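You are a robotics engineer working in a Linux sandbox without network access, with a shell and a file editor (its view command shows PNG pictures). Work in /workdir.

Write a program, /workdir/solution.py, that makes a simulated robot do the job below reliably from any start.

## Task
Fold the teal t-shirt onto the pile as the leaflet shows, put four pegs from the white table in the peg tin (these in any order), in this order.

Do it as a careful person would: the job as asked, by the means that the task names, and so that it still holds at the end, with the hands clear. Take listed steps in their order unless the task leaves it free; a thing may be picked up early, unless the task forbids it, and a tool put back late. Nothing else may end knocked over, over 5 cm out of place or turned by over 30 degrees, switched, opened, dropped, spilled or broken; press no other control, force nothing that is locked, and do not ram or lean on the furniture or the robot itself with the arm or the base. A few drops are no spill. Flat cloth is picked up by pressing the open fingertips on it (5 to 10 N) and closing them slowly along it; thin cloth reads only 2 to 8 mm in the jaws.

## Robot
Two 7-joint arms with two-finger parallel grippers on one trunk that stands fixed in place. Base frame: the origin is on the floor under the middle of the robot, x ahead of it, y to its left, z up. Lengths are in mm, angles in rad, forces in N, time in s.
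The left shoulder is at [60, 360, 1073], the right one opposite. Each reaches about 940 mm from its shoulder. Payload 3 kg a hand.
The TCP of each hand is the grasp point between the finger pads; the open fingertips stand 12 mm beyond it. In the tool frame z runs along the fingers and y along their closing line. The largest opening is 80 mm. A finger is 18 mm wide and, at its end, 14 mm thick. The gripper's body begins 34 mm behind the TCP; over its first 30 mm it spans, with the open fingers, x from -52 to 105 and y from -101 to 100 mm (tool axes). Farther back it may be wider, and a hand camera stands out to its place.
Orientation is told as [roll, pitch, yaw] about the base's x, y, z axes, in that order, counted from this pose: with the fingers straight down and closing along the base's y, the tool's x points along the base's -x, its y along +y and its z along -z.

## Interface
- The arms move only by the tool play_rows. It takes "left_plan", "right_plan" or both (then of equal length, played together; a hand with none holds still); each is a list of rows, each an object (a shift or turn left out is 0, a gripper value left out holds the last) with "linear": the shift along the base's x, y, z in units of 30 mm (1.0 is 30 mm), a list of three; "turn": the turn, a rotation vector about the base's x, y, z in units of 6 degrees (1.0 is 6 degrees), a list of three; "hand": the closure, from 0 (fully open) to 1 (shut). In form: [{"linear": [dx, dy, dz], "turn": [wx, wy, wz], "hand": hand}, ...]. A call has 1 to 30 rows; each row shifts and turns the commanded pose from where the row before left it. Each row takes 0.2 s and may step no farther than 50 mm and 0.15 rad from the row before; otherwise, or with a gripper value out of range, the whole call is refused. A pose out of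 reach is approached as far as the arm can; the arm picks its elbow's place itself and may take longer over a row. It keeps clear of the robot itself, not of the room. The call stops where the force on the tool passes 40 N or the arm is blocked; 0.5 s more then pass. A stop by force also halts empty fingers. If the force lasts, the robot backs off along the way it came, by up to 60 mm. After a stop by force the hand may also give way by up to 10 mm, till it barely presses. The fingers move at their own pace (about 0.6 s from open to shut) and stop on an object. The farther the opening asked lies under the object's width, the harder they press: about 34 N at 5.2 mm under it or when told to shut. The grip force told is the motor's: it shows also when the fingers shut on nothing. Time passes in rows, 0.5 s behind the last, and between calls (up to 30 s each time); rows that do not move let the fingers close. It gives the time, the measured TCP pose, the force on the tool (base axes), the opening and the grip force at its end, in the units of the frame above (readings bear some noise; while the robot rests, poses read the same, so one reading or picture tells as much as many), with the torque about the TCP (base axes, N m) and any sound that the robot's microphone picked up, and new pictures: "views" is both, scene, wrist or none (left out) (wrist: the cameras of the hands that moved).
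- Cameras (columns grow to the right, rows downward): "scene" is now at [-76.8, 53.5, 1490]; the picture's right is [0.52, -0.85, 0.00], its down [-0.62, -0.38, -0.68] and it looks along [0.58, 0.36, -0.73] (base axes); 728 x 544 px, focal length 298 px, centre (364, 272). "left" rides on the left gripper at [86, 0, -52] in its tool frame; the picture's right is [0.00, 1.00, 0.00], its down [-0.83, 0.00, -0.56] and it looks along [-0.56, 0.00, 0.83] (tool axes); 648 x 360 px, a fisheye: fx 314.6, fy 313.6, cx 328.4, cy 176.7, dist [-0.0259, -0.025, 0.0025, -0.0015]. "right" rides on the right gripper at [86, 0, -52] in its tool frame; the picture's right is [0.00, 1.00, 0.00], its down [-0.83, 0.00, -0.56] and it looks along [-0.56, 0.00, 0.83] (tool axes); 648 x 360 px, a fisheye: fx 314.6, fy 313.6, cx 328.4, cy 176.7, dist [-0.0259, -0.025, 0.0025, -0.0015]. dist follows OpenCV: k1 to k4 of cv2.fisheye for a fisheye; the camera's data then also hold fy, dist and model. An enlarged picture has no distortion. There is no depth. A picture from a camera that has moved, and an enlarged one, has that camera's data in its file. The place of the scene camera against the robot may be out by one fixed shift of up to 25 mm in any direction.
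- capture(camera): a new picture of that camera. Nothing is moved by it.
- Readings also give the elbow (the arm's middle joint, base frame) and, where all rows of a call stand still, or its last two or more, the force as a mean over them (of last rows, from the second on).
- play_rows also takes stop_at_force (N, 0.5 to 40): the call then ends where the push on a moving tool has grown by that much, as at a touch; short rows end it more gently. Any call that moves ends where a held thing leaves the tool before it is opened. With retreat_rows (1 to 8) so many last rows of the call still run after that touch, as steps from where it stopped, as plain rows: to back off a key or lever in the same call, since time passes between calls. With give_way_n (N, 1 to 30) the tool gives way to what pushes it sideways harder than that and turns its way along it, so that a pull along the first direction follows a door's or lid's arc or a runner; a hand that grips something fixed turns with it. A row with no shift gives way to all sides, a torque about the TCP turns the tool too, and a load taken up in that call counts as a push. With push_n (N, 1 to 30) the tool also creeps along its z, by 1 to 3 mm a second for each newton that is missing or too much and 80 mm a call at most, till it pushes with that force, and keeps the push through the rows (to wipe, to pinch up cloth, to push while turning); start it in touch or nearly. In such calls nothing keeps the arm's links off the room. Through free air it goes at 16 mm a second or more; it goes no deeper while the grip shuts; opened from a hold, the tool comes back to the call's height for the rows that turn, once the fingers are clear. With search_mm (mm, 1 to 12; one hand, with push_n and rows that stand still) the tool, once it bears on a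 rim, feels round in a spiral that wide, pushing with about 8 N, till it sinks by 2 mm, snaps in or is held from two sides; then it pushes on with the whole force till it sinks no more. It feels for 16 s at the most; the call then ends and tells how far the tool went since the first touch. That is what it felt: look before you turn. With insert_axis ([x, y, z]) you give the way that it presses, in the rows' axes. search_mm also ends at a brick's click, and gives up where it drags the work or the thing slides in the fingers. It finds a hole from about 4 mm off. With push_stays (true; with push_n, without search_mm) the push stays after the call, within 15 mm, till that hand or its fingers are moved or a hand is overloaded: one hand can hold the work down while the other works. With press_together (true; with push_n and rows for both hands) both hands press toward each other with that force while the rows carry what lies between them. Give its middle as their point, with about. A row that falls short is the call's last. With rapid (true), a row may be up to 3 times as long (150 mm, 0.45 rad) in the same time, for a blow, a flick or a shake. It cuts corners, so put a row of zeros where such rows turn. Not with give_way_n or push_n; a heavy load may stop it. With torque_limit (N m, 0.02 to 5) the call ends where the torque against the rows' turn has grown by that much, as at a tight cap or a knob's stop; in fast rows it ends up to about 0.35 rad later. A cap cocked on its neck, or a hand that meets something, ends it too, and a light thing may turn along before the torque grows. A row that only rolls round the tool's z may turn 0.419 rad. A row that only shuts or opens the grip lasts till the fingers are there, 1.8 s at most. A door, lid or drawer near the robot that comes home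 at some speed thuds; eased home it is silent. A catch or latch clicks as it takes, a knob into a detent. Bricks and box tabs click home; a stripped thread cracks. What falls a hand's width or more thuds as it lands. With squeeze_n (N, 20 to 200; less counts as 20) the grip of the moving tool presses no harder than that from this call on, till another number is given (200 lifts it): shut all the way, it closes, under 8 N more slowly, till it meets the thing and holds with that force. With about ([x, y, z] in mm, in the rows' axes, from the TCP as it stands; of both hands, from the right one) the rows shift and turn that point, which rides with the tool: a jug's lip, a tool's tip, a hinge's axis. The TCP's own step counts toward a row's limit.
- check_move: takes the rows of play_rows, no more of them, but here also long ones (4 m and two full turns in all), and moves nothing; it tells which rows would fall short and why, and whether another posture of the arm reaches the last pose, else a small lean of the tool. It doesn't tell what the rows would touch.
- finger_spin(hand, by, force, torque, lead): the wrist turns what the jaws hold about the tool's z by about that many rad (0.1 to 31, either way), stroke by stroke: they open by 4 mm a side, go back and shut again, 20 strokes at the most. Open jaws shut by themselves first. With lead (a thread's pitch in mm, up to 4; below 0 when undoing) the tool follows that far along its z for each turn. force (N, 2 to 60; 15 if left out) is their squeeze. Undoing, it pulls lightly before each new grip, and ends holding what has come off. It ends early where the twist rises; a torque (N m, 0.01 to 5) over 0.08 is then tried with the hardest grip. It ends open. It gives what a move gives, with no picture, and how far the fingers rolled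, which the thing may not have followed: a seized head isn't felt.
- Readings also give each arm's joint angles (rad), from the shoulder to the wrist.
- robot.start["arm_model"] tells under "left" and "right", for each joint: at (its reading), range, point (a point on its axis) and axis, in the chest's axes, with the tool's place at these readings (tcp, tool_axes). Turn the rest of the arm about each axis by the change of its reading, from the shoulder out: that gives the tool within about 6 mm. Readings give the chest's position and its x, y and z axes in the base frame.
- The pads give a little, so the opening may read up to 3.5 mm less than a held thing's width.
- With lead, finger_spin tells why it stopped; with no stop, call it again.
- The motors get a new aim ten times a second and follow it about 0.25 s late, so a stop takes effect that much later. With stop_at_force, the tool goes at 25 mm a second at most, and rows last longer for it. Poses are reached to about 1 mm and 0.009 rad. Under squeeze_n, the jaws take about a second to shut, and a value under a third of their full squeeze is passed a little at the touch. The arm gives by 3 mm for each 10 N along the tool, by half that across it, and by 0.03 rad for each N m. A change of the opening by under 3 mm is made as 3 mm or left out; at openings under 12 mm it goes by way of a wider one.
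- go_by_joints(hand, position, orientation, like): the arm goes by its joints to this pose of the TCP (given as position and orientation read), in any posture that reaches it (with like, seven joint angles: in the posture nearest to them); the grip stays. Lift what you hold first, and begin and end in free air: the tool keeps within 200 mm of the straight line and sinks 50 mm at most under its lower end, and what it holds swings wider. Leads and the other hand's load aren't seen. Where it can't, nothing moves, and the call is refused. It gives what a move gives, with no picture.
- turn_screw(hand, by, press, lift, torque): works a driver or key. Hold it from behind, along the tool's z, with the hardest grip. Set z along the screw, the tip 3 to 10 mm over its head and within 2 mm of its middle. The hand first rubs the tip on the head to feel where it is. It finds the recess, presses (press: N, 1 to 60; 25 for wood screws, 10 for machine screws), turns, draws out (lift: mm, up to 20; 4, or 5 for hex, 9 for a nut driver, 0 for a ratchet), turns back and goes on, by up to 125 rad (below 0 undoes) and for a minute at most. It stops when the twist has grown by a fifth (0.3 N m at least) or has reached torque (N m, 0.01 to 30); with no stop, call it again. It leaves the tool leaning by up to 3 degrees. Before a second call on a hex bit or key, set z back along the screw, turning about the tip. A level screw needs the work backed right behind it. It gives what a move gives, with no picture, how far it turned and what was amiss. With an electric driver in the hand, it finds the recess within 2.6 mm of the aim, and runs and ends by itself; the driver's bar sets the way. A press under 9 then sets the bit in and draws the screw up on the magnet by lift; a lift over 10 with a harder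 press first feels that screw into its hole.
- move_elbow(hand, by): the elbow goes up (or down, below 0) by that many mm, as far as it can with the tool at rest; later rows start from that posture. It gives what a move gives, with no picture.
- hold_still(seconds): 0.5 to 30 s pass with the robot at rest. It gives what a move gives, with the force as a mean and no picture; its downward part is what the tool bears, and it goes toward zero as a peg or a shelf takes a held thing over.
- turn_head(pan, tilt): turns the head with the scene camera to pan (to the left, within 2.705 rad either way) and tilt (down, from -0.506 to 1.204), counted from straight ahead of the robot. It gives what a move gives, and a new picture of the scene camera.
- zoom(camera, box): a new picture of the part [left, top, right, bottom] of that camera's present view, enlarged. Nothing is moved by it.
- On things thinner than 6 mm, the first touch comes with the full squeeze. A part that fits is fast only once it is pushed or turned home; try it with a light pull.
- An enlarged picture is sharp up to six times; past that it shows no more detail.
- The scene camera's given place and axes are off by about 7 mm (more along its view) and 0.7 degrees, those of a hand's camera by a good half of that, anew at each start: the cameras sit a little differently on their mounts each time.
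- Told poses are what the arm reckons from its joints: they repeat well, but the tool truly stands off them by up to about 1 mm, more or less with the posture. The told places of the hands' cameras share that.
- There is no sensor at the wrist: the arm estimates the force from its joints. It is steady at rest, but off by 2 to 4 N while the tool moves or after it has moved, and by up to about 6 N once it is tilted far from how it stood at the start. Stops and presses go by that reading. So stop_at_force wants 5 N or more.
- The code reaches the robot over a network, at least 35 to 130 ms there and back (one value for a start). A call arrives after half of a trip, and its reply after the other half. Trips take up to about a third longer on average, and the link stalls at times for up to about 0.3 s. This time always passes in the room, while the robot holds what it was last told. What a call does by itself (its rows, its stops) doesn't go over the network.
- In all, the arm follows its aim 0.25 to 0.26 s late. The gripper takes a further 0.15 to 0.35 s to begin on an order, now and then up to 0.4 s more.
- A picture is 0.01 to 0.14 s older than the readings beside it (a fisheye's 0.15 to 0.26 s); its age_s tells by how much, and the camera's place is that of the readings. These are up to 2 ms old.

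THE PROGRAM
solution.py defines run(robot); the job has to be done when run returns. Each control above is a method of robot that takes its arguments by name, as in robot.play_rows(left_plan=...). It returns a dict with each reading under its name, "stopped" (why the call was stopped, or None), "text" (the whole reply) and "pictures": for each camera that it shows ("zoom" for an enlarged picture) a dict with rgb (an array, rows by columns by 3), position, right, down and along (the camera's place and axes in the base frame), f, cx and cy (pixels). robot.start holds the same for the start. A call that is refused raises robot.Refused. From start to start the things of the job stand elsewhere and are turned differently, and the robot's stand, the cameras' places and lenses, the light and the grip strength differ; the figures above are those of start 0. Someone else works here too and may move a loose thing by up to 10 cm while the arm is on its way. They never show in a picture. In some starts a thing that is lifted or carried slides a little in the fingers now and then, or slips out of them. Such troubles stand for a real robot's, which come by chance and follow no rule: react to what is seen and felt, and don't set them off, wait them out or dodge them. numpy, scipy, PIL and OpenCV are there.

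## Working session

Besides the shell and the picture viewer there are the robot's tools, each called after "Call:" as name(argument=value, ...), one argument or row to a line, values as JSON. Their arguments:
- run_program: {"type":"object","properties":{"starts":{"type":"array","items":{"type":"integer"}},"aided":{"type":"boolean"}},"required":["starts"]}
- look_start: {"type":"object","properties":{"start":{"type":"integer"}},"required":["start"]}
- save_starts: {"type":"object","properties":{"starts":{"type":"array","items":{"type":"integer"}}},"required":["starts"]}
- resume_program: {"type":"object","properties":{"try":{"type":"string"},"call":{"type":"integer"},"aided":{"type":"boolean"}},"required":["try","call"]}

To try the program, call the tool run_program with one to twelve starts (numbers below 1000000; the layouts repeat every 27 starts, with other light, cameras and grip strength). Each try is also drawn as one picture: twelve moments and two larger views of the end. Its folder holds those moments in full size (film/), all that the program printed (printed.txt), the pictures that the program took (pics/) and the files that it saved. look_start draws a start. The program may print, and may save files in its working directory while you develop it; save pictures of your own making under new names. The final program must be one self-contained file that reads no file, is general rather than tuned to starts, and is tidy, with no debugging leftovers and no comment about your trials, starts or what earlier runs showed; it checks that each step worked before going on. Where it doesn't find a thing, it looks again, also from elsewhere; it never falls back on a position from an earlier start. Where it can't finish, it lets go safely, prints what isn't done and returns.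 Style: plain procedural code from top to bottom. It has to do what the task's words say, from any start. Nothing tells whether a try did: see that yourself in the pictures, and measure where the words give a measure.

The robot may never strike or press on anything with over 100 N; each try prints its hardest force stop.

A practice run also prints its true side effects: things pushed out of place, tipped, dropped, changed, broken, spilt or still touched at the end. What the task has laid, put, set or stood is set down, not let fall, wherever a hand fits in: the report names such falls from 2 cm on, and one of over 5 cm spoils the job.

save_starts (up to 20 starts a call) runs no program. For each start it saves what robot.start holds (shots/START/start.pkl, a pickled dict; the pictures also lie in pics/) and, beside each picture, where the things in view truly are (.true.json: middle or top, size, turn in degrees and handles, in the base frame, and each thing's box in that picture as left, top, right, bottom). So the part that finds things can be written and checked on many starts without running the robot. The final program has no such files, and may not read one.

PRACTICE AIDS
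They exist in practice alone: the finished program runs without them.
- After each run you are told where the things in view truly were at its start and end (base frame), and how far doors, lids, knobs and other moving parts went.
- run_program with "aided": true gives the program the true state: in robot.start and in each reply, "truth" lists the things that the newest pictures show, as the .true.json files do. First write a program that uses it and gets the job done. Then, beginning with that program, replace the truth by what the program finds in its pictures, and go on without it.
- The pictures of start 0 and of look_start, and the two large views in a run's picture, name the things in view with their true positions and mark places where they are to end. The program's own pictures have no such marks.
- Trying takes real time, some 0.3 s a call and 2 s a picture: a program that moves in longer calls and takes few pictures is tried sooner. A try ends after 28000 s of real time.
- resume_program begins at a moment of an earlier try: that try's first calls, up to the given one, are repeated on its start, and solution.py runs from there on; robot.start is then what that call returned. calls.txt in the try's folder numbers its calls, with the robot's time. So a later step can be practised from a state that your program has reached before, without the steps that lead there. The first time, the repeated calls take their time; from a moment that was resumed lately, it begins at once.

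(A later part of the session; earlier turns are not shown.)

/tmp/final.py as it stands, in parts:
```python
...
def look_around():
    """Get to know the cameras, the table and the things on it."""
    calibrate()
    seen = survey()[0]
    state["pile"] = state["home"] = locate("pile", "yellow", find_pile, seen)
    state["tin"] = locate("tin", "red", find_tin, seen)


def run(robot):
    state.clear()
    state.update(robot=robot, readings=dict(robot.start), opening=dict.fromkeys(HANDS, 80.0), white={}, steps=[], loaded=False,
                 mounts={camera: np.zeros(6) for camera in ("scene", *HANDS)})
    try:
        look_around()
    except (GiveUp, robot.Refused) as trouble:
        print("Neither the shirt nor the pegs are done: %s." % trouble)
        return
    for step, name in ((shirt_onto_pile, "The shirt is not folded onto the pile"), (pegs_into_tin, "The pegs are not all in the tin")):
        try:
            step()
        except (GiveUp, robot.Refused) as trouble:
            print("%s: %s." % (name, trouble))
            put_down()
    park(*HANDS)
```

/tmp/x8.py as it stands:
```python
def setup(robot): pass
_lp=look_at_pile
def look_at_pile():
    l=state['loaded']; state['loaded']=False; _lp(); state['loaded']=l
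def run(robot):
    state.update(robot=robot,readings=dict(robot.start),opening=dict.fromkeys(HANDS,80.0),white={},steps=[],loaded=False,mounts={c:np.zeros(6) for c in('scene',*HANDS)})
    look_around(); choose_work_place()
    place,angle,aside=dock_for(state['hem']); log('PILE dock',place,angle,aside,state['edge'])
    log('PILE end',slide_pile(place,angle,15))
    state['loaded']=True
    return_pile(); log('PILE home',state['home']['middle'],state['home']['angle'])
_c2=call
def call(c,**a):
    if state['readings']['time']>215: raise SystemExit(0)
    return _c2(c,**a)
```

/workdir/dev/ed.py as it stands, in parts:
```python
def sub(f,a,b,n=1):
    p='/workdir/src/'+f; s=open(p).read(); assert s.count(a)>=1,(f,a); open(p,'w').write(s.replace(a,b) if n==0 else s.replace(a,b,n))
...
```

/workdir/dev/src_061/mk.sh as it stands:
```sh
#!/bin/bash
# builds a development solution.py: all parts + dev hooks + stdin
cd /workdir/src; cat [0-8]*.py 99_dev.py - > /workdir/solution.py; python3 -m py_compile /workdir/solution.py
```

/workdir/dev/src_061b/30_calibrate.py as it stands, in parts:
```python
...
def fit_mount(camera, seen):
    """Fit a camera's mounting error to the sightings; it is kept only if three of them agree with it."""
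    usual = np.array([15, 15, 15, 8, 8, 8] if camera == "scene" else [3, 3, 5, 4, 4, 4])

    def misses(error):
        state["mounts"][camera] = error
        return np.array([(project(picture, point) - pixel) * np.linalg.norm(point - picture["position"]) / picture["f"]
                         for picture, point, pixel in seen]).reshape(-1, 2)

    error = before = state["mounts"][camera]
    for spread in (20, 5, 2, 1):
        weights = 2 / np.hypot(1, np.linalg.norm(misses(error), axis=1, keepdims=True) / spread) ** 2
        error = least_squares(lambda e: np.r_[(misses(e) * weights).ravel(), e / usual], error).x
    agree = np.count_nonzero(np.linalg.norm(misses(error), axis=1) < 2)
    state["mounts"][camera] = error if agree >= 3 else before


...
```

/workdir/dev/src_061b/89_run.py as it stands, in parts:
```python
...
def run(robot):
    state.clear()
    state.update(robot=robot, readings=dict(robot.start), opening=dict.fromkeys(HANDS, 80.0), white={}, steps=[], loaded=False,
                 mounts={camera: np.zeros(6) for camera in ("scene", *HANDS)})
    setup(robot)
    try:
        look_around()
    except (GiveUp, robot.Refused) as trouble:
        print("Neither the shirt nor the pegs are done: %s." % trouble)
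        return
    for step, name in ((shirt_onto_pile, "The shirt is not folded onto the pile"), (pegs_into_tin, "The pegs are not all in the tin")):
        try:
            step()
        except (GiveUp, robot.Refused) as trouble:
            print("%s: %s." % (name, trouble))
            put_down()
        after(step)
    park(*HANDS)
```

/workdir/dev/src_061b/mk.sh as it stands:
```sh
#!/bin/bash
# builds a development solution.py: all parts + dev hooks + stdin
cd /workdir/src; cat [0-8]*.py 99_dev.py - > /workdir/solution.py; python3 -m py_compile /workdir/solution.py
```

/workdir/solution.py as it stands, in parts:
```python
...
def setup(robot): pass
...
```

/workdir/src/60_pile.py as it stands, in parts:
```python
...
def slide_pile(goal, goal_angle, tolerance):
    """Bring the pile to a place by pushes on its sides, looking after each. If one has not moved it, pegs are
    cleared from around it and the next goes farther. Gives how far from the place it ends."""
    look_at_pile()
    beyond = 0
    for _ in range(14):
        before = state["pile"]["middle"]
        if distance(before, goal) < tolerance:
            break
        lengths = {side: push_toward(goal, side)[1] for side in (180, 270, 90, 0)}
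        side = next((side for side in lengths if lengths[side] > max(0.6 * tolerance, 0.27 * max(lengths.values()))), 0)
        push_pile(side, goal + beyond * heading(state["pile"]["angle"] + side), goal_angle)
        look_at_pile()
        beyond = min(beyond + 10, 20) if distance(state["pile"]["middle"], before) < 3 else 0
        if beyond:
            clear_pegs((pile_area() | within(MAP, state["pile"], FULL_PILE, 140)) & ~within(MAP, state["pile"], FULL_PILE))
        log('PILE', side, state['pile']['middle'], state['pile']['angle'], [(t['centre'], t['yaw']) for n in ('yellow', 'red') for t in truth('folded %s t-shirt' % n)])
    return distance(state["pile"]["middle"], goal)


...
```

```bash
cd /workdir; sed -i 's/for spread in (20, 5, 2, 1)/for scatter in (20, 5, 2, 1)/; s/keepdims=True) \/ spread)/keepdims=True) \/ scatter)/' src/30_calibrate.py; grep -n scatter src/30_calibrate.py; cd src; ./mk.sh < /tmp/x8.py
```

```text
70:    for scatter in (20, 5, 2, 1):
71:        weights = 2 / np.hypot(1, np.linalg.norm(misses(error), axis=1, keepdims=True) / scatter) ** 2
```

Call:
run_program(
  starts=[12,39],
  aided=true,
)

```text
start 12: the program ran to its end; ended at 160 s after 90 calls; force stops 1, the hardest at 40 N; side effects: none; picture: runs/064_start12/film.png
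truly, at the start (base frame, mm): teal t-shirt middle [779.0, -60.0, 763.0], its own corners (two of the hem, then the upper outer ends) [[750.0, -67.0, 751.0], [742.0, -87.0, 741.0], [828.0, -110.0, 741.0], [687.0, -12.0, 741.0]], the middle of its top edge [826.0, -18.0, 742.0], 22% lying open; peg middle [799.0, -536.0, 748.0], turned 90.0 degrees; peg tin inside top [690.0, 569.0, 744.0], turned -17.0 degrees; peg middle [659.0, -585.0, 748.0], turned 27.0 degrees; peg middle [596.0, 175.0, 748.0], turned -109.0 degrees; peg middle [599.0, -34.0, 748.0], turned 85.0 degrees; folded yellow t-shirt middle [767.0, -345.0, 771.0], turned -117.0 degrees; folded red t-shirt middle [761.0, -347.0, 750.0], turned -119.0 degrees
truly, at the end (base frame, mm): teal t-shirt middle [827.0, -97.0, 761.0], its own corners (two of the hem, then the upper outer ends) [[800.0, -105.0, 756.0], [800.0, -118.0, 741.0], [886.0, -107.0, 741.0], [724.0, -91.0, 741.0]], the middle of its top edge [851.0, -18.0, 742.0], 22% lying open; peg middle [602.0, 451.0, 748.0], turned -171.0 degrees; peg tin inside top [690.0, 569.0, 744.0], turned -17.0 degrees; peg middle [659.0, -585.0, 748.0], turned 27.0 degrees; peg middle [596.0, 175.0, 748.0], turned -109.0 degrees; peg middle [799.0, -536.0, 748.0], turned 90.0 degrees

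start 39: the program ran to its end; ended at 202 s after 99 calls; force stops 2, the hardest at 40 N; side effects: none; picture: runs/064_start39/film.png
truly, at the start (base frame, mm): teal t-shirt middle [779.0, -60.0, 763.0], its own corners (two of the hem, then the upper outer ends) [[750.0, -67.0, 751.0], [742.0, -87.0, 741.0], [828.0, -110.0, 741.0], [687.0, -12.0, 741.0]], the middle of its top edge [826.0, -18.0, 742.0], 22% lying open; peg middle [799.0, -536.0, 748.0], turned 90.0 degrees; peg tin inside top [690.0, 569.0, 744.0], turned -17.0 degrees; peg middle [659.0, -585.0, 748.0], turned 27.0 degrees; peg middle [596.0, 175.0, 748.0], turned -109.0 degrees; peg middle [599.0, -34.0, 748.0], turned 85.0 degrees; folded yellow t-shirt middle [767.0, -345.0, 771.0], turned -117.0 degrees; folded red t-shirt middle [761.0, -347.0, 750.0], turned -119.0 degrees
truly, at the end (base frame, mm): teal t-shirt middle [829.0, -112.0, 762.0], its own corners (two of the hem, then the upper outer ends) [[803.0, -120.0, 754.0], [805.0, -136.0, 741.0], [889.0, -115.0, 741.0], [724.0, -112.0, 741.0]], the middle of its top edge [846.0, -31.0, 742.0], 22% lying open; peg middle [605.0, 451.0, 748.0], turned -169.0 degrees; peg tin inside top [690.0, 569.0, 744.0], turned -17.0 degrees; peg middle [659.0, -585.0, 748.0], turned 27.0 degrees; peg middle [596.0, 175.0, 748.0], turned -109.0 degrees; peg middle [799.0, -536.0, 748.0], turned 90.0 degrees
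```

```bash
cd /workdir; for d in runs/064*; do echo "== $d"; sed -n '/PILE end/,$p' $d/log.txt | sed -E 's/J\[[^]]*\]//g' | cut -c1-130 | head -60; done
```

```text
== runs/064_start12
[74s 90r] PILE end 3.1
[80s 93r] #51 r [665, 18, 821, -81, -1, -20] F[-0.7, 1.4, -1.7] o80.0 g0.0 
[83s 102r] #52 r [664, 19, 767, -81, -1, -20] F[-0.7, 0.4, 0.6] o80.0 g0.0 stopped in row 2 (right hand): the force on the tool ch
[86s 107r] #53 r [663, 46, 820, -79, 0, -20] F[-1.0, -1.4, -0.3] o80.0 g0.1 
[89s 114r] #54 r [664, 45, 766, -79, -1, -20] F[-1.4, 0.3, 8.8] o80.0 g0.1 
[90s 118r] #55 r [664, 43, 767, -80, -1, -19] F[-0.6, 1.3, -0.1] o80.0 g0.0 stopped in row 2 (right hand): the force on the tool p
[92s 121r] #56 r [652, 97, 899, -76, 0, 0] F[-0.3, -0.7, -0.9] o80.0 g0.1 
[96s 124r] #57 r [390, -600, 1101, 1, 0, 0] F[0.5, 0.3, -1.1] o80.0 g0.0  
[104s 131r] #63 l [607, 9, 881, -93, 0, 0] F[0.1, 0.6, -0.4] o80.0 g0.1 
[106s 133r] #65 l [605, 9, 789, -93, 0, 0] F[-0.6, 0.7, 0.0] o40.0 g0.1 
[108s 134r] #66 l [606, 10, 757, -93, 0, 0] F[-0.5, 0.0, 0.6] o40.0 g0.1 
[109s 135r] #67 l [606, 10, 756, -93, 0, 0] F[-0.5, 0.0, 0.6] o15.5 g31.5 
[110s 137r] #68 l [606, 10, 798, -93, 0, 0] F[0.3, 0.4, -0.5] o15.5 g31.3 
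[114s 141r] #69 l [602, 450, 799, 9, 0, 0] F[0.9, -0.3, 0.1] o15.5 g31.8 
[116s 143r] #70 l [602, 450, 756, 9, 0, 0] F[0.1, 0.8, 1.7] o15.5 g32.0 
[117s 144r] #71 l [601, 450, 755, 10, 0, 0] F[0.6, 0.7, -0.1] o30.6 g0.0 
[118s 145r] #72 l [601, 449, 830, 10, 0, 0] F[0.4, 0.4, 0.3] o30.6 g0.2 
[121s 146r] #73 l [390, 601, 1100, 0, 0, 0] F[1.6, -0.2, -0.3] o30.6 g0.0 
[121s 150r] PILE 270 [657.9, -118.4] -2.0 []
[126s 152r] #77 r [662, 19, 820, -81, -1, -19] F[-0.5, 0.7, -0.4] o80.0 g0.0 
[129s 159r] #78 r [662, 18, 761, -81, -1, -20] F[-0.3, 0.1, -1.6] o80.0 g0.0 
[136s 192r] #79 r [735, -235, 758, -102, -5, -19] F[-0.3, 0.2, -1.0] o80.0 g0.0 
[137s 197r] #80 r [740, -251, 758, -104, -6, -20] F[0.8, 1.1, 0.0] o80.0 g0.2 
[139s 204r] #81 r [746, -222, 900, -102, 0, 0] F[-0.3, 0.6, 0.4] o80.0 g0.0 
[142s 207r] #82 r [390, -600, 1100, 0, 0, 0] F[-1.1, 0.3, -0.5] o80.0 g0.1  
[144s 212r] PILE 270 [669.5, -336.9] -16.0 []
[148s 215r] #85 r [520, -294, 820, -16, 18, -5] F[-0.9, 0.0, -0.4] o80.0 g0.1 
[151s 217r] #86 r [519, -294, 758, -16, 17, -5] F[-0.4, 0.5, -1.3] o80.0 g0.0 
[155s 222r] #87 r [655, -288, 758, -27, 18, -9] F[-1.9, -0.5, -0.4] o80.0 g0.0 
[157s 225r] #88 r [628, -275, 901, -27, 0, 0] F[0.0, 0.0, -0.1] o80.0 g0.0 
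[160s 227r] #89 r [390, -599, 1099, 0, 0, 0] F[-0.7, 0.4, -0.2] o80.0 g0.0 
[160s 228r] PILE 0 [755.9, -358.7] -23.0 []
[160s 228r] PILE home [766.9, -345.6] -27.0
== runs/064_start39
[80s 91r] PILE end 2.0
[86s 94r] #51 r [667, 20, 820, -81, -1, -20] F[1.3, 2.5, -0.8] o80.0 g0.1 
[89s 102r] #52 r [668, 18, 766, -81, -1, -20] F[2.5, 0.3, 2.8] o80.0 g0.1 stopped in row 2 (right hand): the force on the tool cha
[92s 108r] #53 r [667, 43, 819, -80, -1, -20] F[1.6, 1.3, 0.0] o80.0 g0.0 
[94s 114r] #54 r [669, 44, 766, -79, -1, -20] F[0.4, 0.8, 7.7] o80.0 g0.2 
[96s 120r] #55 r [667, 25, 766, -81, -2, -20] F[1.5, 3.1, 0.0] o80.0 g0.1 stopped in row 4 (right hand): the force on the tool pas
[99s 124r] #56 r [659, 80, 900, -77, 0, 0] F[-1.5, 2.1, -0.1] o80.0 g0.0 
[103s 127r] #57 r [389, -600, 1100, 0, 0, 0] F[1.6, 1.2, -1.4] o80.0 g0.2  
[106s 129r] PILE 270 [659.6, -123.4] -2.0 []
[111s 131r] #60 r [665, 13, 820, -81, -1, -20] F[0.9, 2.5, -1.4] o80.0 g0.1 
[114s 137r] #61 r [665, 12, 767, -81, -1, -20] F[1.3, 0.7, 2.1] o80.0 g0.1 stopped in row 2 (right hand): the force on the tool ch
[116s 141r] #62 r [664, 39, 820, -80, -1, -20] F[2.5, 1.9, -0.4] o80.0 g0.0 
[120s 146r] #63 r [666, 39, 766, -79, -1, -20] F[1.0, -0.6, 8.7] o80.0 g0.0 
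[121s 151r] #64 r [666, 29, 767, -81, -1, -20] F[0.6, 0.0, 0.1] o80.0 g0.1 stopped in row 3 (right hand): the force on the tool pa
[124s 157r] #65 r [657, 83, 899, -76, 0, 0] F[0.7, 1.1, -0.3] o80.0 g0.1 
[129s 159r] #66 r [390, -600, 1102, 0, 0, 0] F[1.0, 0.2, -3.3] o80.0 g0.1  
[138s 170r] #72 l [605, 2, 879, -95, 0, 0] F[0.7, -0.7, 1.3] o80.0 g0.0 
[139s 173r] #74 l [601, 3, 790, -96, 0, 0] F[-0.2, 0.2, 1.2] o40.0 g0.1 
[142s 174r] #75 l [601, 2, 756, -96, 0, 0] F[1.1, 0.5, 1.2] o40.0 g0.0 
[143s 175r] #76 l [601, 2, 756, -96, 0, 0] F[1.1, 0.7, 1.2] o15.5 g32.7 
[144s 179r] #77 l [601, 3, 798, -96, 0, 0] F[1.2, -0.9, -0.7] o15.5 g32.2 
[148s 184r] #78 l [603, 451, 798, 9, 0, 0] F[0.3, -0.9, 1.4] o15.5 g32.3 
[151s 187r] #79 l [604, 450, 756, 9, 0, 0] F[0.1, 0.1, 1.5] o15.5 g32.1 
[152s 188r] #80 l [604, 450, 756, 10, 0, 0] F[0.1, 0.1, 1.0] o29.4 g0.1 
[153s 189r] #81 l [603, 451, 830, 10, 0, 0] F[0.5, 1.5, 0.9] o29.4 g0.0 
[156s 191r] #82 l [390, 600, 1100, 0, 0, 0] F[1.0, -0.4, 0.6] o29.4 g0.0 
[156s 196r] PILE 270 [659.6, -125.4] -1.0 []
[162s 199r] #86 r [663, 10, 820, -81, 0, -20] F[1.2, 2.1, -1.1] o80.0 g0.2 
[166s 209r] #87 r [661, 13, 761, -81, 0, -20] F[2.2, -0.1, 1.2] o80.0 g0.1 
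[173s 246r] #88 r [741, -251, 758, -104, -6, -19] F[0.4, 2.7, 0.3] o80.0 g0.1 
[175s 254r] #89 r [748, -222, 900, -102, 1, 0] F[0.7, 1.6, 0.1] o80.0 g0.0 
[179s 256r] #90 r [391, -600, 1100, 0, 0, 0] F[0.6, -0.5, -0.9] o80.0 g0.2  
[182s 259r] PILE 270 [665.1, -340.0] -18.0 []
[186s 261r] #93 r [517, -291, 821, -18, 18, -6] F[-0.7, 0.7, 0.8] o80.0 g0.0 
[189s 263r] #94 r [516, -291, 758, -18, 18, -6] F[1.3, 0.9, 0.6] o80.0 g0.0 
[193s 268r] #95 r [655, -291, 758, -27, 18, -9] F[1.5, 0.4, -1.7] o80.0 g0.0 
[196s 270r] #96 r [629, -277, 900, -27, 0, 0] F[0.6, 0.7, -1.3] o80.0 g0.1  
[199s 273r] #97 r [391, -599, 1101, 0, 0, 0] F[2.8, 0.2, 1.0] o80.0 g0.2 
[202s 276r] PILE 0 [759.5, -362.7] -26.0 []
[202s 276r] PILE home [768.6, -345.3] -27.0
```

```bash
cd /workdir; cat > /tmp/e.py <<'E'
from ed import *
sub('60_pile.py','before) < 3 else 0','before) < 7 else 0')
sub('89_run.py','''    setup(robot)
    try:
        look_around()
    except (GiveUp, robot.Refused) as trouble:
''','''    setup(robot)
    troubles = (GiveUp, robot.Refused, ValueError, IndexError)  # the last two: a mask that came out empty
    try:
        look_around()
    except troubles as trouble:
''')
sub('89_run.py','''        except (GiveUp, robot.Refused) as trouble:
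''','''        except troubles as trouble:
''')
E
cd dev && PYTHONPATH=. python3 /tmp/e.py; python3 final.py /workdir/solution.py; cd ..; python3 -m py_compile solution.py && cp solution.py dev/final_E.py && cp -r src dev/src_E; diff <(cat dev/src_061/[0-8]*.py) solution.py | grep -v '^[0-9-]' | grep -vE '^[<>] *$' | cut -c1-170; tail -28 solution.py
```

```text
unused globals {'run'}
distance shadows {'a', 'b'}
with_reach shadows {'a'}
move shadows {'a', 'b'}
straight_hem shadows {'a', 'b'}
1537 lines; longest 140
<     for spread in (20, 5, 2, 1):
<         weights = 2 / np.hypot(1, np.linalg.norm(misses(error), axis=1, keepdims=True) / spread) ** 2
>     for scatter in (20, 5, 2, 1):
>         weights = 2 / np.hypot(1, np.linalg.norm(misses(error), axis=1, keepdims=True) / scatter) ** 2
<         return [peg for peg in found if peg["misfit"] < 12 and worth_a_try(peg) and not within(peg["middle"], state["tin"], TIN)]
>         return [peg for peg in found if peg["misfit"] < 12 and worth_a_try(peg)
>                 and not within(peg["middle"], state["tin"], TIN) and not within(peg["middle"], state["pile"], FULL_PILE)]
<     turn = np.clip(wrap(goal_angle - state["pile"]["angle"]), -length / 9, length / 9)
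>     slant = wrap(bearing(way) - direction)
>     turn = np.clip(wrap(goal_angle - state["pile"]["angle"]), max(-length / 9, slant - 29), min(length / 9, slant + 29))
<     state["pile"] = dict(state["pile"], middle=last[:2] + back * heading(direction + turn))
<     last[:3] += [*-gap * heading(direction + turn), 10]
>     direction += wrap(last[3] - yaw)
>     state["pile"] = {"middle": last[:2] + back * heading(direction), "angle": wrap(direction - side)}
>     last[:3] += [*-gap * heading(direction), 10]
<     """Bring the pile to a place by pushes on its sides, looking after each. Gives how far from it it ends."""
>     """Bring the pile to a place by pushes on its sides, looking after each. If one has not moved it, pegs are
>     cleared from around it and the next goes farther. Gives how far from the place it ends."""
>     beyond = 0
<         if distance(state["pile"]["middle"], goal) < tolerance:
>         before = state["pile"]["middle"]
>         if distance(before, goal) < tolerance:
<         push_pile(side, goal, goal_angle)
>         push_pile(side, goal + beyond * heading(state["pile"]["angle"] + side), goal_angle)
<         log('PILE', side, state['pile']['middle'], state['pile']['angle'], [(t['centre'], t['yaw']) for n in ('yellow', 'red') for t in truth('folded %s t-shirt' % n)])
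>         beyond = min(beyond + 10, 20) if distance(state["pile"]["middle"], before) < 7 else 0
>         if beyond:
>             clear_pegs((pile_area() | within(MAP, state["pile"], FULL_PILE, 140)) & ~within(MAP, state["pile"], FULL_PILE))
<         note(mask, 0, 'drawn', pts=[c[0] + [i, j] for c in hem for i in (-3, 0, 3) for j in (-3, 0, 3)])
<     note(mask, 0, steps[-1], pts=[c[0] + [i, j] for c in hem or tips or [] for i in (-3, 0, 3) for j in (-3, 0, 3)])
<         note(mask, shape, 100 * bare, ''.join(h[0] for h in rolled), hemline(shape, mask))
<     log('flap', reach - 90, along)
<             note(mask, shape, lines[hand][::2].astype(int))
<     log('width', width.astype(int))
<         log('slide back', too_far, hem)
<     note(mask, 0, overhang, collar[0] - edge_at(collar[1]), pts=[collar])
<     note(mask, 0, length, width, MAP[mask][:, 0].min() - edge_at(hem[1]))
<         log('dock', place, angle, aside)
<     log('edges', edges, 'length', points[:, 0].max())
<     note(np.zeros(1, bool), 0, pts=[end + (edges[h] + d) * heading(way) + SIDE[h] * 70 * heading(way + 90) for h in HANDS for d in (23 - 27, 23 + 27)], centre=end + [10
<     log('to_fold', to_fold, offset)
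<     hanging()
<         state.setdefault('views', {})[sign] = top_view(state['photo'], xy, PILE_TOP + 18) * half[..., None]
<     note_pile(shirt)
<     log('ONPILE edges', edges, 'bulges', bulges, 'askew', askew, 'bare', 100 * bare, 'creased', 100 * creased, 'blunt', blunt, 'flower', len(flower))
<         log('MISFIT', 100 * misfit)
<     setup(robot)
>     troubles = (GiveUp, robot.Refused, ValueError, IndexError)  # the last two: a mask that came out empty
<     except (GiveUp, robot.Refused) as trouble:
>     except troubles as trouble:
<         except (GiveUp, robot.Refused) as trouble:
>         except troubles as trouble:
<         after(step)

# ---------------------------------------------------------------- the job

def look_around():
    """Get to know the cameras, the table and the things on it."""
    calibrate()
    seen = survey()[0]
    state["pile"] = state["home"] = locate("pile", "yellow", find_pile, seen)
    state["tin"] = locate("tin", "red", find_tin, seen)


def run(robot):
    state.clear()
    state.update(robot=robot, readings=dict(robot.start), opening=dict.fromkeys(HANDS, 80.0), white={}, steps=[], loaded=False,
                 mounts={camera: np.zeros(6) for camera in ("scene", *HANDS)})
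    troubles = (GiveUp, robot.Refused, ValueError, IndexError)  # the last two: a mask that came out empty
    try:
        look_around()
    except troubles as trouble:
        print("Neither the shirt nor the pegs are done: %s." % trouble)
        return
    for step, name in ((shirt_onto_pile, "The shirt is not folded onto the pile"), (pegs_into_tin, "The pegs are not all in the tin")):
        try:
            step()
        except troubles as trouble:
            print("%s: %s." % (name, trouble))
            put_down()
    park(*HANDS)
```

Call:
run_program(
  starts=[109,110,111,113,114,116,117,118,119,122,125,127],
)

```text
start 109: the program ran to its end; ended at 872 s after 516 calls; force stops 0; side effects: none; picture: runs/065_start109/film.png
truly, at the start (base frame, mm): teal t-shirt middle [620.0, 13.0, 763.0], its own corners (two of the hem, then the upper outer ends) [[590.0, 12.0, 750.0], [579.0, -6.0, 741.0], [659.0, -44.0, 741.0], [537.0, 77.0, 741.0]], the middle of its top edge [673.0, 47.0, 742.0], 22% lying open; peg middle [526.0, 206.0, 748.0], turned -7.0 degrees; peg tin inside top [945.0, 468.0, 744.0], turned -127.0 degrees; peg middle [642.0, 486.0, 748.0], turned 3.0 degrees; peg middle [484.0, -655.0, 748.0], turned 176.0 degrees; peg middle [587.0, -147.0, 748.0], turned -152.0 degrees; folded yellow t-shirt middle [645.0, -339.0, 771.0], turned -101.0 degrees; folded red t-shirt middle [641.0, -351.0, 750.0], turned -103.0 degrees
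truly, at the end (base frame, mm): teal t-shirt middle [631.0, -346.0, 794.0], its own corners (two of the hem, then the upper outer ends) [[743.0, -321.0, 792.0], [706.0, -391.0, 792.0], [649.0, -289.0, 795.0], [661.0, -401.0, 791.0]], the middle of its top edge [730.0, -360.0, 797.0], 25% lying open; peg middle [957.0, 487.0, 752.0], turned 9.0 degrees; peg tin inside top [946.0, 468.0, 744.0], turned -127.0 degrees; peg middle [954.0, 460.0, 768.0], turned 7.0 degrees; peg middle [956.0, 460.0, 752.0], turned 5.0 degrees; peg middle [456.0, -316.0, 748.0], turned -173.0 degrees
The pegs are not all in the tin: 3 were laid in it and 1 are seen on the table.

start 110: the program ran to its end; ended at 688 s after 397 calls; force stops 0; side effects: none; picture: runs/065_start110/film.png
truly, at the start (base frame, mm): teal t-shirt middle [666.0, -84.0, 763.0], its own corners (two of the hem, then the upper outer ends) [[637.0, -75.0, 751.0], [620.0, -88.0, 741.0], [681.0, -152.0, 741.0], [612.0, 5.0, 741.0]], the middle of its top edge [727.0, -72.0, 742.0], 23% lying open; peg middle [529.0, -646.0, 748.0], turned 30.0 degrees; peg tin inside top [806.0, 178.0, 744.0], turned -22.0 degrees; peg middle [752.0, -691.0, 748.0], turned 36.0 degrees; peg middle [540.0, 223.0, 748.0], turned -169.0 degrees; peg middle [609.0, 521.0, 748.0], turned -126.0 degrees; peg tin middle [806.0, 178.0, 762.0], turned -22.0 degrees; folded yellow t-shirt middle [782.0, -418.0, 771.0], turned -122.0 degrees; folded red t-shirt middle [775.0, -420.0, 750.0], turned -125.0 degrees
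truly, at the end (base frame, mm): teal t-shirt middle [760.0, -410.0, 794.0], its own corners (two of the hem, then the upper outer ends) [[859.0, -435.0, 791.0], [850.0, -459.0, 796.0], [808.0, -366.0, 796.0], [773.0, -476.0, 791.0]], the middle of its top edge [849.0, -451.0, 795.0], 25% lying open; peg middle [805.0, 193.0, 752.0], turned 167.0 degrees; peg tin inside top [806.0, 178.0, 744.0], turned -22.0 degrees; peg middle [802.0, 159.0, 752.0], turned 166.0 degrees; peg middle [802.0, 160.0, 768.0], turned 166.0 degrees; peg middle [808.0, 192.0, 768.0], turned 166.0 degrees

start 111: the program ran to its end; ended at 950 s after 557 calls; force stops 3, the hardest at 48 N; side effects: none; picture: runs/065_start111/film.png
truly, at the start (base frame, mm): teal t-shirt middle [702.0, -48.0, 763.0], its own corners (two of the hem, then the upper outer ends) [[673.0, -45.0, 751.0], [659.0, -62.0, 741.0], [734.0, -110.0, 741.0], [628.0, 26.0, 741.0]], the middle of its top edge [759.0, -21.0, 742.0], 22% lying open; peg middle [538.0, 247.0, 748.0], turned 112.0 degrees; peg tin inside top [855.0, 344.0, 744.0], turned 74.0 degrees; peg middle [496.0, -105.0, 748.0], turned -82.0 degrees; peg middle [599.0, -276.0, 748.0], turned 164.0 degrees; peg middle [641.0, 416.0, 748.0], turned -99.0 degrees; folded yellow t-shirt middle [640.0, -432.0, 771.0], turned -106.0 degrees; leaflet middle [999.0, -143.0, 873.0], turned -88.0 degrees; folded red t-shirt middle [635.0, -440.0, 750.0], turned -109.0 degrees; peg tin middle [855.0, 344.0, 762.0], turned 74.0 degrees
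truly, at the end (base frame, mm): teal t-shirt middle [621.0, -436.0, 794.0], its own corners (two of the hem, then the upper outer ends) [[732.0, -436.0, 792.0], [700.0, -466.0, 794.0], [635.0, -389.0, 804.0], [624.0, -496.0, 791.0]], the middle of its top edge [715.0, -455.0, 791.0], 26% lying open; peg middle [870.0, 377.0, 752.0], turned -179.0 degrees; peg tin inside top [869.0, 361.0, 744.0], turned 75.0 degrees; peg middle [870.0, 377.0, 768.0], turned 0.0 degrees; peg middle [873.0, 341.0, 752.0], turned -179.0 degrees; peg middle [875.0, 343.0, 768.0], turned 1.0 degrees; folded yellow t-shirt middle [635.0, -432.0, 771.0], turned -102.0 degrees

start 113: the program ran to its end; ended at 1216 s after 708 calls; force stops 0; side effects: none; picture: runs/065_start113/film.png
truly, at the start (base frame, mm): teal t-shirt middle [587.0, 81.0, 764.0], its own corners (two of the hem, then the upper outer ends) [[557.0, 79.0, 751.0], [547.0, 61.0, 741.0], [629.0, 25.0, 741.0], [506.0, 142.0, 757.0]], the middle of its top edge [641.0, 117.0, 746.0], 22% lying open; peg middle [693.0, 130.0, 748.0], turned -152.0 degrees; peg tin inside top [870.0, 494.0, 744.0], turned 17.0 degrees; peg middle [555.0, -198.0, 748.0], turned -35.0 degrees; peg middle [495.0, 120.0, 748.0], turned 58.0 degrees; peg middle [449.0, -481.0, 748.0], turned 51.0 degrees; folded yellow t-shirt middle [677.0, -390.0, 771.0], turned -112.0 degrees; folded red t-shirt middle [671.0, -393.0, 750.0], turned -114.0 degrees
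truly, at the end (base frame, mm): teal t-shirt middle [659.0, -382.0, 795.0], its own corners (two of the hem, then the upper outer ends) [[760.0, -378.0, 793.0], [745.0, -424.0, 795.0], [689.0, -333.0, 799.0], [673.0, -441.0, 791.0]], the middle of its top edge [749.0, -419.0, 803.0], 25% lying open; peg middle [868.0, 510.0, 752.0], turned 9.0 degrees; peg tin inside top [870.0, 494.0, 744.0], turned 17.0 degrees; peg middle [868.0, 515.0, 768.0], turned -171.0 degrees; peg middle [876.0, 476.0, 768.0], turned 11.0 degrees; peg middle [873.0, 475.0, 752.0], turned -169.0 degrees

start 114: the program ran to its end; ended at 678 s after 391 calls; force stops 0; side effects: none; picture: runs/065_start114/film.png
truly, at the start (base frame, mm): teal t-shirt middle [730.0, -107.0, 763.0], its own corners (two of the hem, then the upper outer ends) [[702.0, -118.0, 751.0], [697.0, -139.0, 741.0], [785.0, -150.0, 741.0], [632.0, -73.0, 741.0]], the middle of its top edge [770.0, -59.0, 742.0], 22% lying open; peg middle [556.0, 301.0, 748.0], turned -26.0 degrees; peg tin inside top [774.0, 179.0, 744.0], turned -20.0 degrees; peg middle [752.0, -311.0, 748.0], turned -145.0 degrees; peg middle [732.0, 445.0, 748.0], turned 172.0 degrees; peg middle [578.0, -267.0, 748.0], turned 132.0 degrees; folded yellow t-shirt middle [701.0, -476.0, 771.0], turned -93.0 degrees; folded red t-shirt middle [699.0, -487.0, 750.0], turned -96.0 degrees; peg tin middle [774.0, 179.0, 762.0], turned -20.0 degrees
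truly, at the end (base frame, mm): teal t-shirt middle [693.0, -481.0, 794.0], its own corners (two of the hem, then the upper outer ends) [[801.0, -479.0, 801.0], [805.0, -510.0, 796.0], [698.0, -429.0, 795.0], [713.0, -544.0, 791.0]], the middle of its top edge [788.0, -490.0, 797.0], 26% lying open; peg middle [765.0, 162.0, 752.0], turned 167.0 degrees; peg tin inside top [770.0, 182.0, 744.0], turned -22.0 degrees; peg middle [765.0, 164.0, 768.0], turned 168.0 degrees; peg middle [775.0, 196.0, 752.0], turned 165.0 degrees; peg middle [776.0, 195.0, 768.0], turned -14.0 degrees

start 116: the program ran to its end; ended at 2013 s after 1107 calls; force stops 0; side effects: none; picture: runs/065_start116/film.png
truly, at the start (base frame, mm): teal t-shirt middle [664.0, -200.0, 763.0], its own corners (two of the hem, then the upper outer ends) [[634.0, -201.0, 751.0], [623.0, -220.0, 741.0], [704.0, -257.0, 741.0], [581.0, -137.0, 741.0]], the middle of its top edge [717.0, -166.0, 742.0], 22% lying open; peg middle [699.0, 354.0, 748.0], turned 60.0 degrees; peg tin inside top [794.0, 183.0, 744.0], turned -6.0 degrees; peg middle [765.0, -46.0, 748.0], turned 65.0 degrees; peg middle [536.0, -393.0, 748.0], turned -94.0 degrees; peg middle [503.0, -676.0, 748.0], turned -70.0 degrees; folded yellow t-shirt middle [781.0, -538.0, 771.0], turned -119.0 degrees; folded red t-shirt middle [774.0, -540.0, 750.0], turned -121.0 degrees; peg tin middle [794.0, 183.0, 762.0], turned -6.0 degrees
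truly, at the end (base frame, mm): teal t-shirt middle [764.0, -531.0, 793.0], its own corners (two of the hem, then the upper outer ends) [[881.0, -563.0, 789.0], [837.0, -606.0, 790.0], [794.0, -477.0, 796.0], [744.0, -582.0, 793.0]], the middle of its top edge [856.0, -577.0, 789.0], 27% lying open; peg middle [790.0, 179.0, 752.0], turned 169.0 degrees; peg tin inside top [795.0, 197.0, 744.0], turned 0.0 degrees; peg middle [789.0, 180.0, 768.0], turned 169.0 degrees; peg middle [794.0, 215.0, 752.0], turned 168.0 degrees; peg middle [795.0, 213.0, 768.0], turned -13.0 degrees

start 117: the program ran to its end; ended at 1697 s after 894 calls; force stops 1, the hardest at 40 N; side effects: none; picture: runs/065_start117/film.png
truly, at the start (base frame, mm): teal t-shirt middle [611.0, -169.0, 763.0], its own corners (two of the hem, then the upper outer ends) [[581.0, -172.0, 751.0], [571.0, -192.0, 741.0], [654.0, -223.0, 741.0], [523.0, -112.0, 741.0]], the middle of its top edge [661.0, -131.0, 742.0], 22% lying open; peg middle [547.0, 198.0, 748.0], turned 180.0 degrees; peg tin inside top [517.0, 355.0, 744.0], turned -172.0 degrees; peg middle [595.0, -326.0, 748.0], turned 176.0 degrees; peg middle [485.0, -524.0, 748.0], turned 94.0 degrees; peg middle [526.0, -2.0, 748.0], turned -145.0 degrees; folded yellow t-shirt middle [731.0, -520.0, 771.0], turned -115.0 degrees; folded red t-shirt middle [725.0, -522.0, 750.0], turned -118.0 degrees; peg tin middle [517.0, 355.0, 762.0], turned -172.0 degrees
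truly, at the end (base frame, mm): teal t-shirt middle [708.0, -523.0, 793.0], its own corners (two of the hem, then the upper outer ends) [[827.0, -524.0, 798.0], [803.0, -573.0, 791.0], [731.0, -460.0, 796.0], [708.0, -585.0, 791.0]], the middle of its top edge [802.0, -549.0, 797.0], 26% lying open; peg middle [516.0, 340.0, 752.0], turned 180.0 degrees; peg tin inside top [516.0, 360.0, 744.0], turned -172.0 degrees; peg middle [515.0, 342.0, 768.0], turned 0.0 degrees; peg middle [516.0, 377.0, 752.0], turned 1.0 degrees; peg middle [517.0, 378.0, 768.0], turned -178.0 degrees; peg tin middle [516.0, 360.0, 762.0], turned -172.0 degrees

start 118: the program ran to its end; ended at 559 s after 337 calls; force stops 0; side effects: none; picture: runs/065_start118/film.png
truly, at the start (base frame, mm): teal t-shirt middle [620.0, 13.0, 763.0], its own corners (two of the hem, then the upper outer ends) [[590.0, 12.0, 750.0], [579.0, -6.0, 741.0], [659.0, -44.0, 741.0], [537.0, 77.0, 741.0]], the middle of its top edge [673.0, 47.0, 742.0], 22% lying open; peg middle [498.0, -87.0, 748.0], turned 31.0 degrees; peg tin inside top [807.0, 218.0, 744.0], turned -4.0 degrees; peg middle [480.0, 295.0, 748.0], turned -29.0 degrees; peg middle [654.0, -150.0, 748.0], turned -174.0 degrees; peg middle [669.0, 159.0, 748.0], turned -167.0 degrees; folded yellow t-shirt middle [728.0, -390.0, 771.0], turned -95.0 degrees; folded red t-shirt middle [726.0, -403.0, 750.0], turned -97.0 degrees; peg tin middle [807.0, 218.0, 762.0], turned -4.0 degrees
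truly, at the end (base frame, mm): teal t-shirt middle [712.0, -409.0, 796.0], its own corners (two of the hem, then the upper outer ends) [[807.0, -406.0, 794.0], [813.0, -419.0, 791.0], [710.0, -397.0, 793.0], [735.0, -474.0, 796.0]], the middle of its top edge [812.0, -417.0, 796.0], 23% lying open; peg middle [812.0, 233.0, 752.0], turned 169.0 degrees; peg tin inside top [807.0, 218.0, 744.0], turned -4.0 degrees; peg middle [807.0, 202.0, 768.0], turned 170.0 degrees; peg middle [806.0, 202.0, 752.0], turned 171.0 degrees; peg middle [814.0, 234.0, 768.0], turned -15.0 degrees

start 119: the program ran to its end; ended at 616 s after 374 calls; force stops 0; side effects: none; picture: runs/065_start119/film.png
truly, at the start (base frame, mm): teal t-shirt middle [610.0, -9.0, 763.0], its own corners (two of the hem, then the upper outer ends) [[582.0, -19.0, 751.0], [576.0, -39.0, 741.0], [663.0, -54.0, 741.0], [513.0, 29.0, 741.0]], the middle of its top edge [652.0, 37.0, 742.0], 23% lying open; peg middle [763.0, -168.0, 748.0], turned 105.0 degrees; peg tin inside top [873.0, 356.0, 744.0], turned -145.0 degrees; peg middle [494.0, 436.0, 748.0], turned 81.0 degrees; peg middle [522.0, -263.0, 748.0], turned 162.0 degrees; peg middle [450.0, 269.0, 748.0], turned -116.0 degrees; peg tin middle [873.0, 356.0, 762.0], turned -145.0 degrees
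truly, at the end (base frame, mm): teal t-shirt middle [695.0, -504.0, 793.0], its own corners (two of the hem, then the upper outer ends) [[785.0, -439.0, 796.0], [809.0, -463.0, 798.0], [675.0, -452.0, 798.0], [743.0, -541.0, 791.0]], the middle of its top edge [780.0, -460.0, 792.0], 27% lying open; peg middle [873.0, 343.0, 768.0], turned 0.0 degrees; peg tin inside top [873.0, 356.0, 744.0], turned -145.0 degrees; peg middle [873.0, 343.0, 752.0], turned 0.0 degrees; peg middle [871.0, 372.0, 768.0], turned 179.0 degrees; peg middle [874.0, 371.0, 752.0], turned -180.0 degrees

start 122: the program ran to its end; ended at 568 s after 328 calls; force stops 0; side effects: none; picture: runs/065_start122/film.png
truly, at the start (base frame, mm): teal t-shirt middle [686.0, 42.0, 763.0], its own corners (two of the hem, then the upper outer ends) [[656.0, 38.0, 751.0], [647.0, 19.0, 741.0], [730.0, -12.0, 741.0], [598.0, 98.0, 741.0]], the middle of its top edge [736.0, 80.0, 742.0], 23% lying open; peg middle [483.0, -610.0, 748.0], turned -93.0 degrees; peg tin inside top [880.0, 602.0, 744.0], turned -88.0 degrees; peg middle [561.0, 358.0, 748.0], turned 149.0 degrees; peg middle [585.0, -426.0, 748.0], turned -21.0 degrees; peg middle [634.0, 527.0, 748.0], turned -64.0 degrees; folded yellow t-shirt middle [776.0, -316.0, 771.0], turned -89.0 degrees; folded red t-shirt middle [775.0, -324.0, 750.0], turned -91.0 degrees; leaflet middle [932.0, 94.0, 873.0], turned -92.0 degrees
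truly, at the end (base frame, mm): teal t-shirt middle [758.0, -310.0, 795.0], its own corners (two of the hem, then the upper outer ends) [[869.0, -282.0, 796.0], [865.0, -319.0, 791.0], [754.0, -260.0, 794.0], [777.0, -364.0, 798.0]], the middle of its top edge [856.0, -300.0, 789.0], 26% lying open; peg middle [876.0, 617.0, 752.0], turned -164.0 degrees; peg tin inside top [880.0, 602.0, 744.0], turned -88.0 degrees; peg middle [888.0, 584.0, 752.0], turned 16.0 degrees; peg middle [887.0, 585.0, 768.0], turned -163.0 degrees; peg middle [880.0, 617.0, 768.0], turned -161.0 degrees

start 125: the program ran to its end; ended at 2032 s after 1196 calls; force stops 4, the hardest at 50 N; side effects: none; picture: runs/065_start125/film.png
truly, at the start (base frame, mm): teal t-shirt middle [715.0, -99.0, 763.0], its own corners (two of the hem, then the upper outer ends) [[687.0, -89.0, 751.0], [669.0, -101.0, 741.0], [728.0, -168.0, 741.0], [663.0, -9.0, 741.0]], the middle of its top edge [777.0, -89.0, 742.0], 22% lying open; peg middle [619.0, -360.0, 748.0], turned -179.0 degrees; peg tin inside top [786.0, 402.0, 744.0], turned -89.0 degrees; peg middle [691.0, -286.0, 748.0], turned -102.0 degrees; peg middle [502.0, -26.0, 748.0], turned -93.0 degrees; peg middle [785.0, 173.0, 748.0], turned 162.0 degrees; folded yellow t-shirt middle [637.0, -520.0, 771.0], turned -77.0 degrees; folded red t-shirt middle [639.0, -522.0, 750.0], turned -79.0 degrees; peg tin middle [786.0, 402.0, 762.0], turned -89.0 degrees
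truly, at the end (base frame, mm): teal t-shirt middle [612.0, -526.0, 795.0], its own corners (two of the hem, then the upper outer ends) [[711.0, -491.0, 793.0], [700.0, -537.0, 792.0], [612.0, -459.0, 800.0], [652.0, -580.0, 799.0]], the middle of its top edge [721.0, -510.0, 789.0], 25% lying open; peg middle [789.0, 386.0, 752.0], turned -175.0 degrees; peg tin inside top [786.0, 402.0, 744.0], turned -89.0 degrees; peg middle [789.0, 387.0, 768.0], turned 4.0 degrees; peg middle [783.0, 419.0, 752.0], turned -177.0 degrees; peg middle [786.0, 419.0, 768.0], turned -176.0 degrees; folded yellow t-shirt middle [623.0, -523.0, 771.0], turned -80.0 degrees; folded red t-shirt middle [627.0, -519.0, 750.0], turned -80.0 degrees

start 127: the program ran to its end; ended at 604 s after 355 calls; force stops 0; side effects: none; picture: runs/065_start127/film.png
truly, at the start (base frame, mm): teal t-shirt middle [617.0, 45.0, 763.0], its own corners (two of the hem, then the upper outer ends) [[590.0, 31.0, 751.0], [588.0, 10.0, 741.0], [676.0, 8.0, 741.0], [515.0, 69.0, 741.0]], the middle of its top edge [652.0, 97.0, 742.0], 23% lying open; peg middle [507.0, -423.0, 748.0], turned -50.0 degrees; peg tin inside top [864.0, 603.0, 744.0], turned -126.0 degrees; peg middle [574.0, -510.0, 748.0], turned -128.0 degrees; peg middle [642.0, 319.0, 748.0], turned -103.0 degrees; peg middle [526.0, 577.0, 748.0], turned -66.0 degrees; folded yellow t-shirt middle [750.0, -285.0, 771.0], turned -120.0 degrees; folded red t-shirt middle [743.0, -287.0, 750.0], turned -123.0 degrees; leaflet middle [952.0, 133.0, 873.0], turned -97.0 degrees
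truly, at the end (base frame, mm): teal t-shirt middle [735.0, -278.0, 793.0], its own corners (two of the hem, then the upper outer ends) [[846.0, -306.0, 792.0], [814.0, -335.0, 793.0], [772.0, -239.0, 795.0], [735.0, -332.0, 792.0]], the middle of its top edge [817.0, -326.0, 794.0], 27% lying open; peg middle [863.0, 618.0, 752.0], turned 17.0 degrees; peg tin inside top [864.0, 603.0, 744.0], turned -126.0 degrees; peg middle [873.0, 584.0, 768.0], turned 16.0 degrees; peg middle [872.0, 581.0, 752.0], turned 16.0 degrees; peg middle [870.0, 621.0, 768.0], turned 17.0 degrees
```

```bash
cd /workdir; d=runs/065_start109; tail -50 $d/calls.txt | cut -c1-170; ls $d/pics | grep png | sort -n | tail -25; ls $d/film; cat $d/pics/$(ls $d/pics | grep right.json | sort -n | tail -1)
```

```text
467 789.9 s play_rows
468 791.0 s play_rows
469 796.6 s play_rows
470 798.3 s go_by_joints
471 798.3 s zoom
472 798.4 s zoom
473 798.4 s zoom
474 799.0 s zoom
475 804.2 s play_rows
476 804.2 s capture
477 805.5 s play_rows
478 807.6 s play_rows
479 808.5 s play_rows
480 809.7 s play_rows
481 815.4 s play_rows
482 815.4 s zoom
483 815.5 s zoom
484 815.5 s zoom
485 816.3 s zoom
486 821.6 s play_rows
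487 821.6 s capture
488 822.8 s play_rows
489 824.9 s play_rows
490 825.8 s play_rows
491 827.0 s play_rows
492 832.8 s play_rows
493 834.5 s go_by_joints
494 834.5 s zoom
495 834.5 s zoom
496 834.6 s zoom
497 835.2 s zoom
498 840.4 s play_rows
499 840.5 s capture
500 841.8 s play_rows
501 843.7 s play_rows
502 844.8 s play_rows
503 846.0 s play_rows
504 851.7 s play_rows
505 851.7 s zoom
506 851.8 s zoom
507 851.8 s zoom
508 852.4 s zoom
509 858.4 s play_rows
510 858.4 s capture
511 859.6 s play_rows
512 861.6 s play_rows
513 863.3 s play_rows
514 864.5 s play_rows
515 870.0 s play_rows
516 871.7 s go_by_joints
504_zoom.png
505_zoom.png
506_zoom.png
507_zoom.png
509_left.png
517_zoom.png
518_zoom.png
519_zoom.png
520_zoom.png
522_left.png
528_zoom.png
529_zoom.png
530_zoom.png
531_zoom.png
533_left.png
540_zoom.png
541_zoom.png
542_zoom.png
543_zoom.png
546_left.png
552_zoom.png
553_zoom.png
554_zoom.png
555_zoom.png
557_left.png
00_0s.png
01_48s.png
02_77s.png
03_129s.png
04_188s.png
05_250s.png
06_329s.png
07_395s.png
08_492s.png
09_606s.png
10_718s.png
11_872s.png
{"position": [402.1, -654.1, 931.3], "right": [0.031, 0.9995, -0.0032], "down": [0.8268, -0.0237, 0.5621], "along": [0.5617, -0.0201, -0.8271], "f": 314.6, "cx": 328.4, "cy": 176.7, "fy": 313.6, "dist": [-0.0259, -0.025, 0.0025, -0.0015], "model": "fisheye", "age_s": 0.219}
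```

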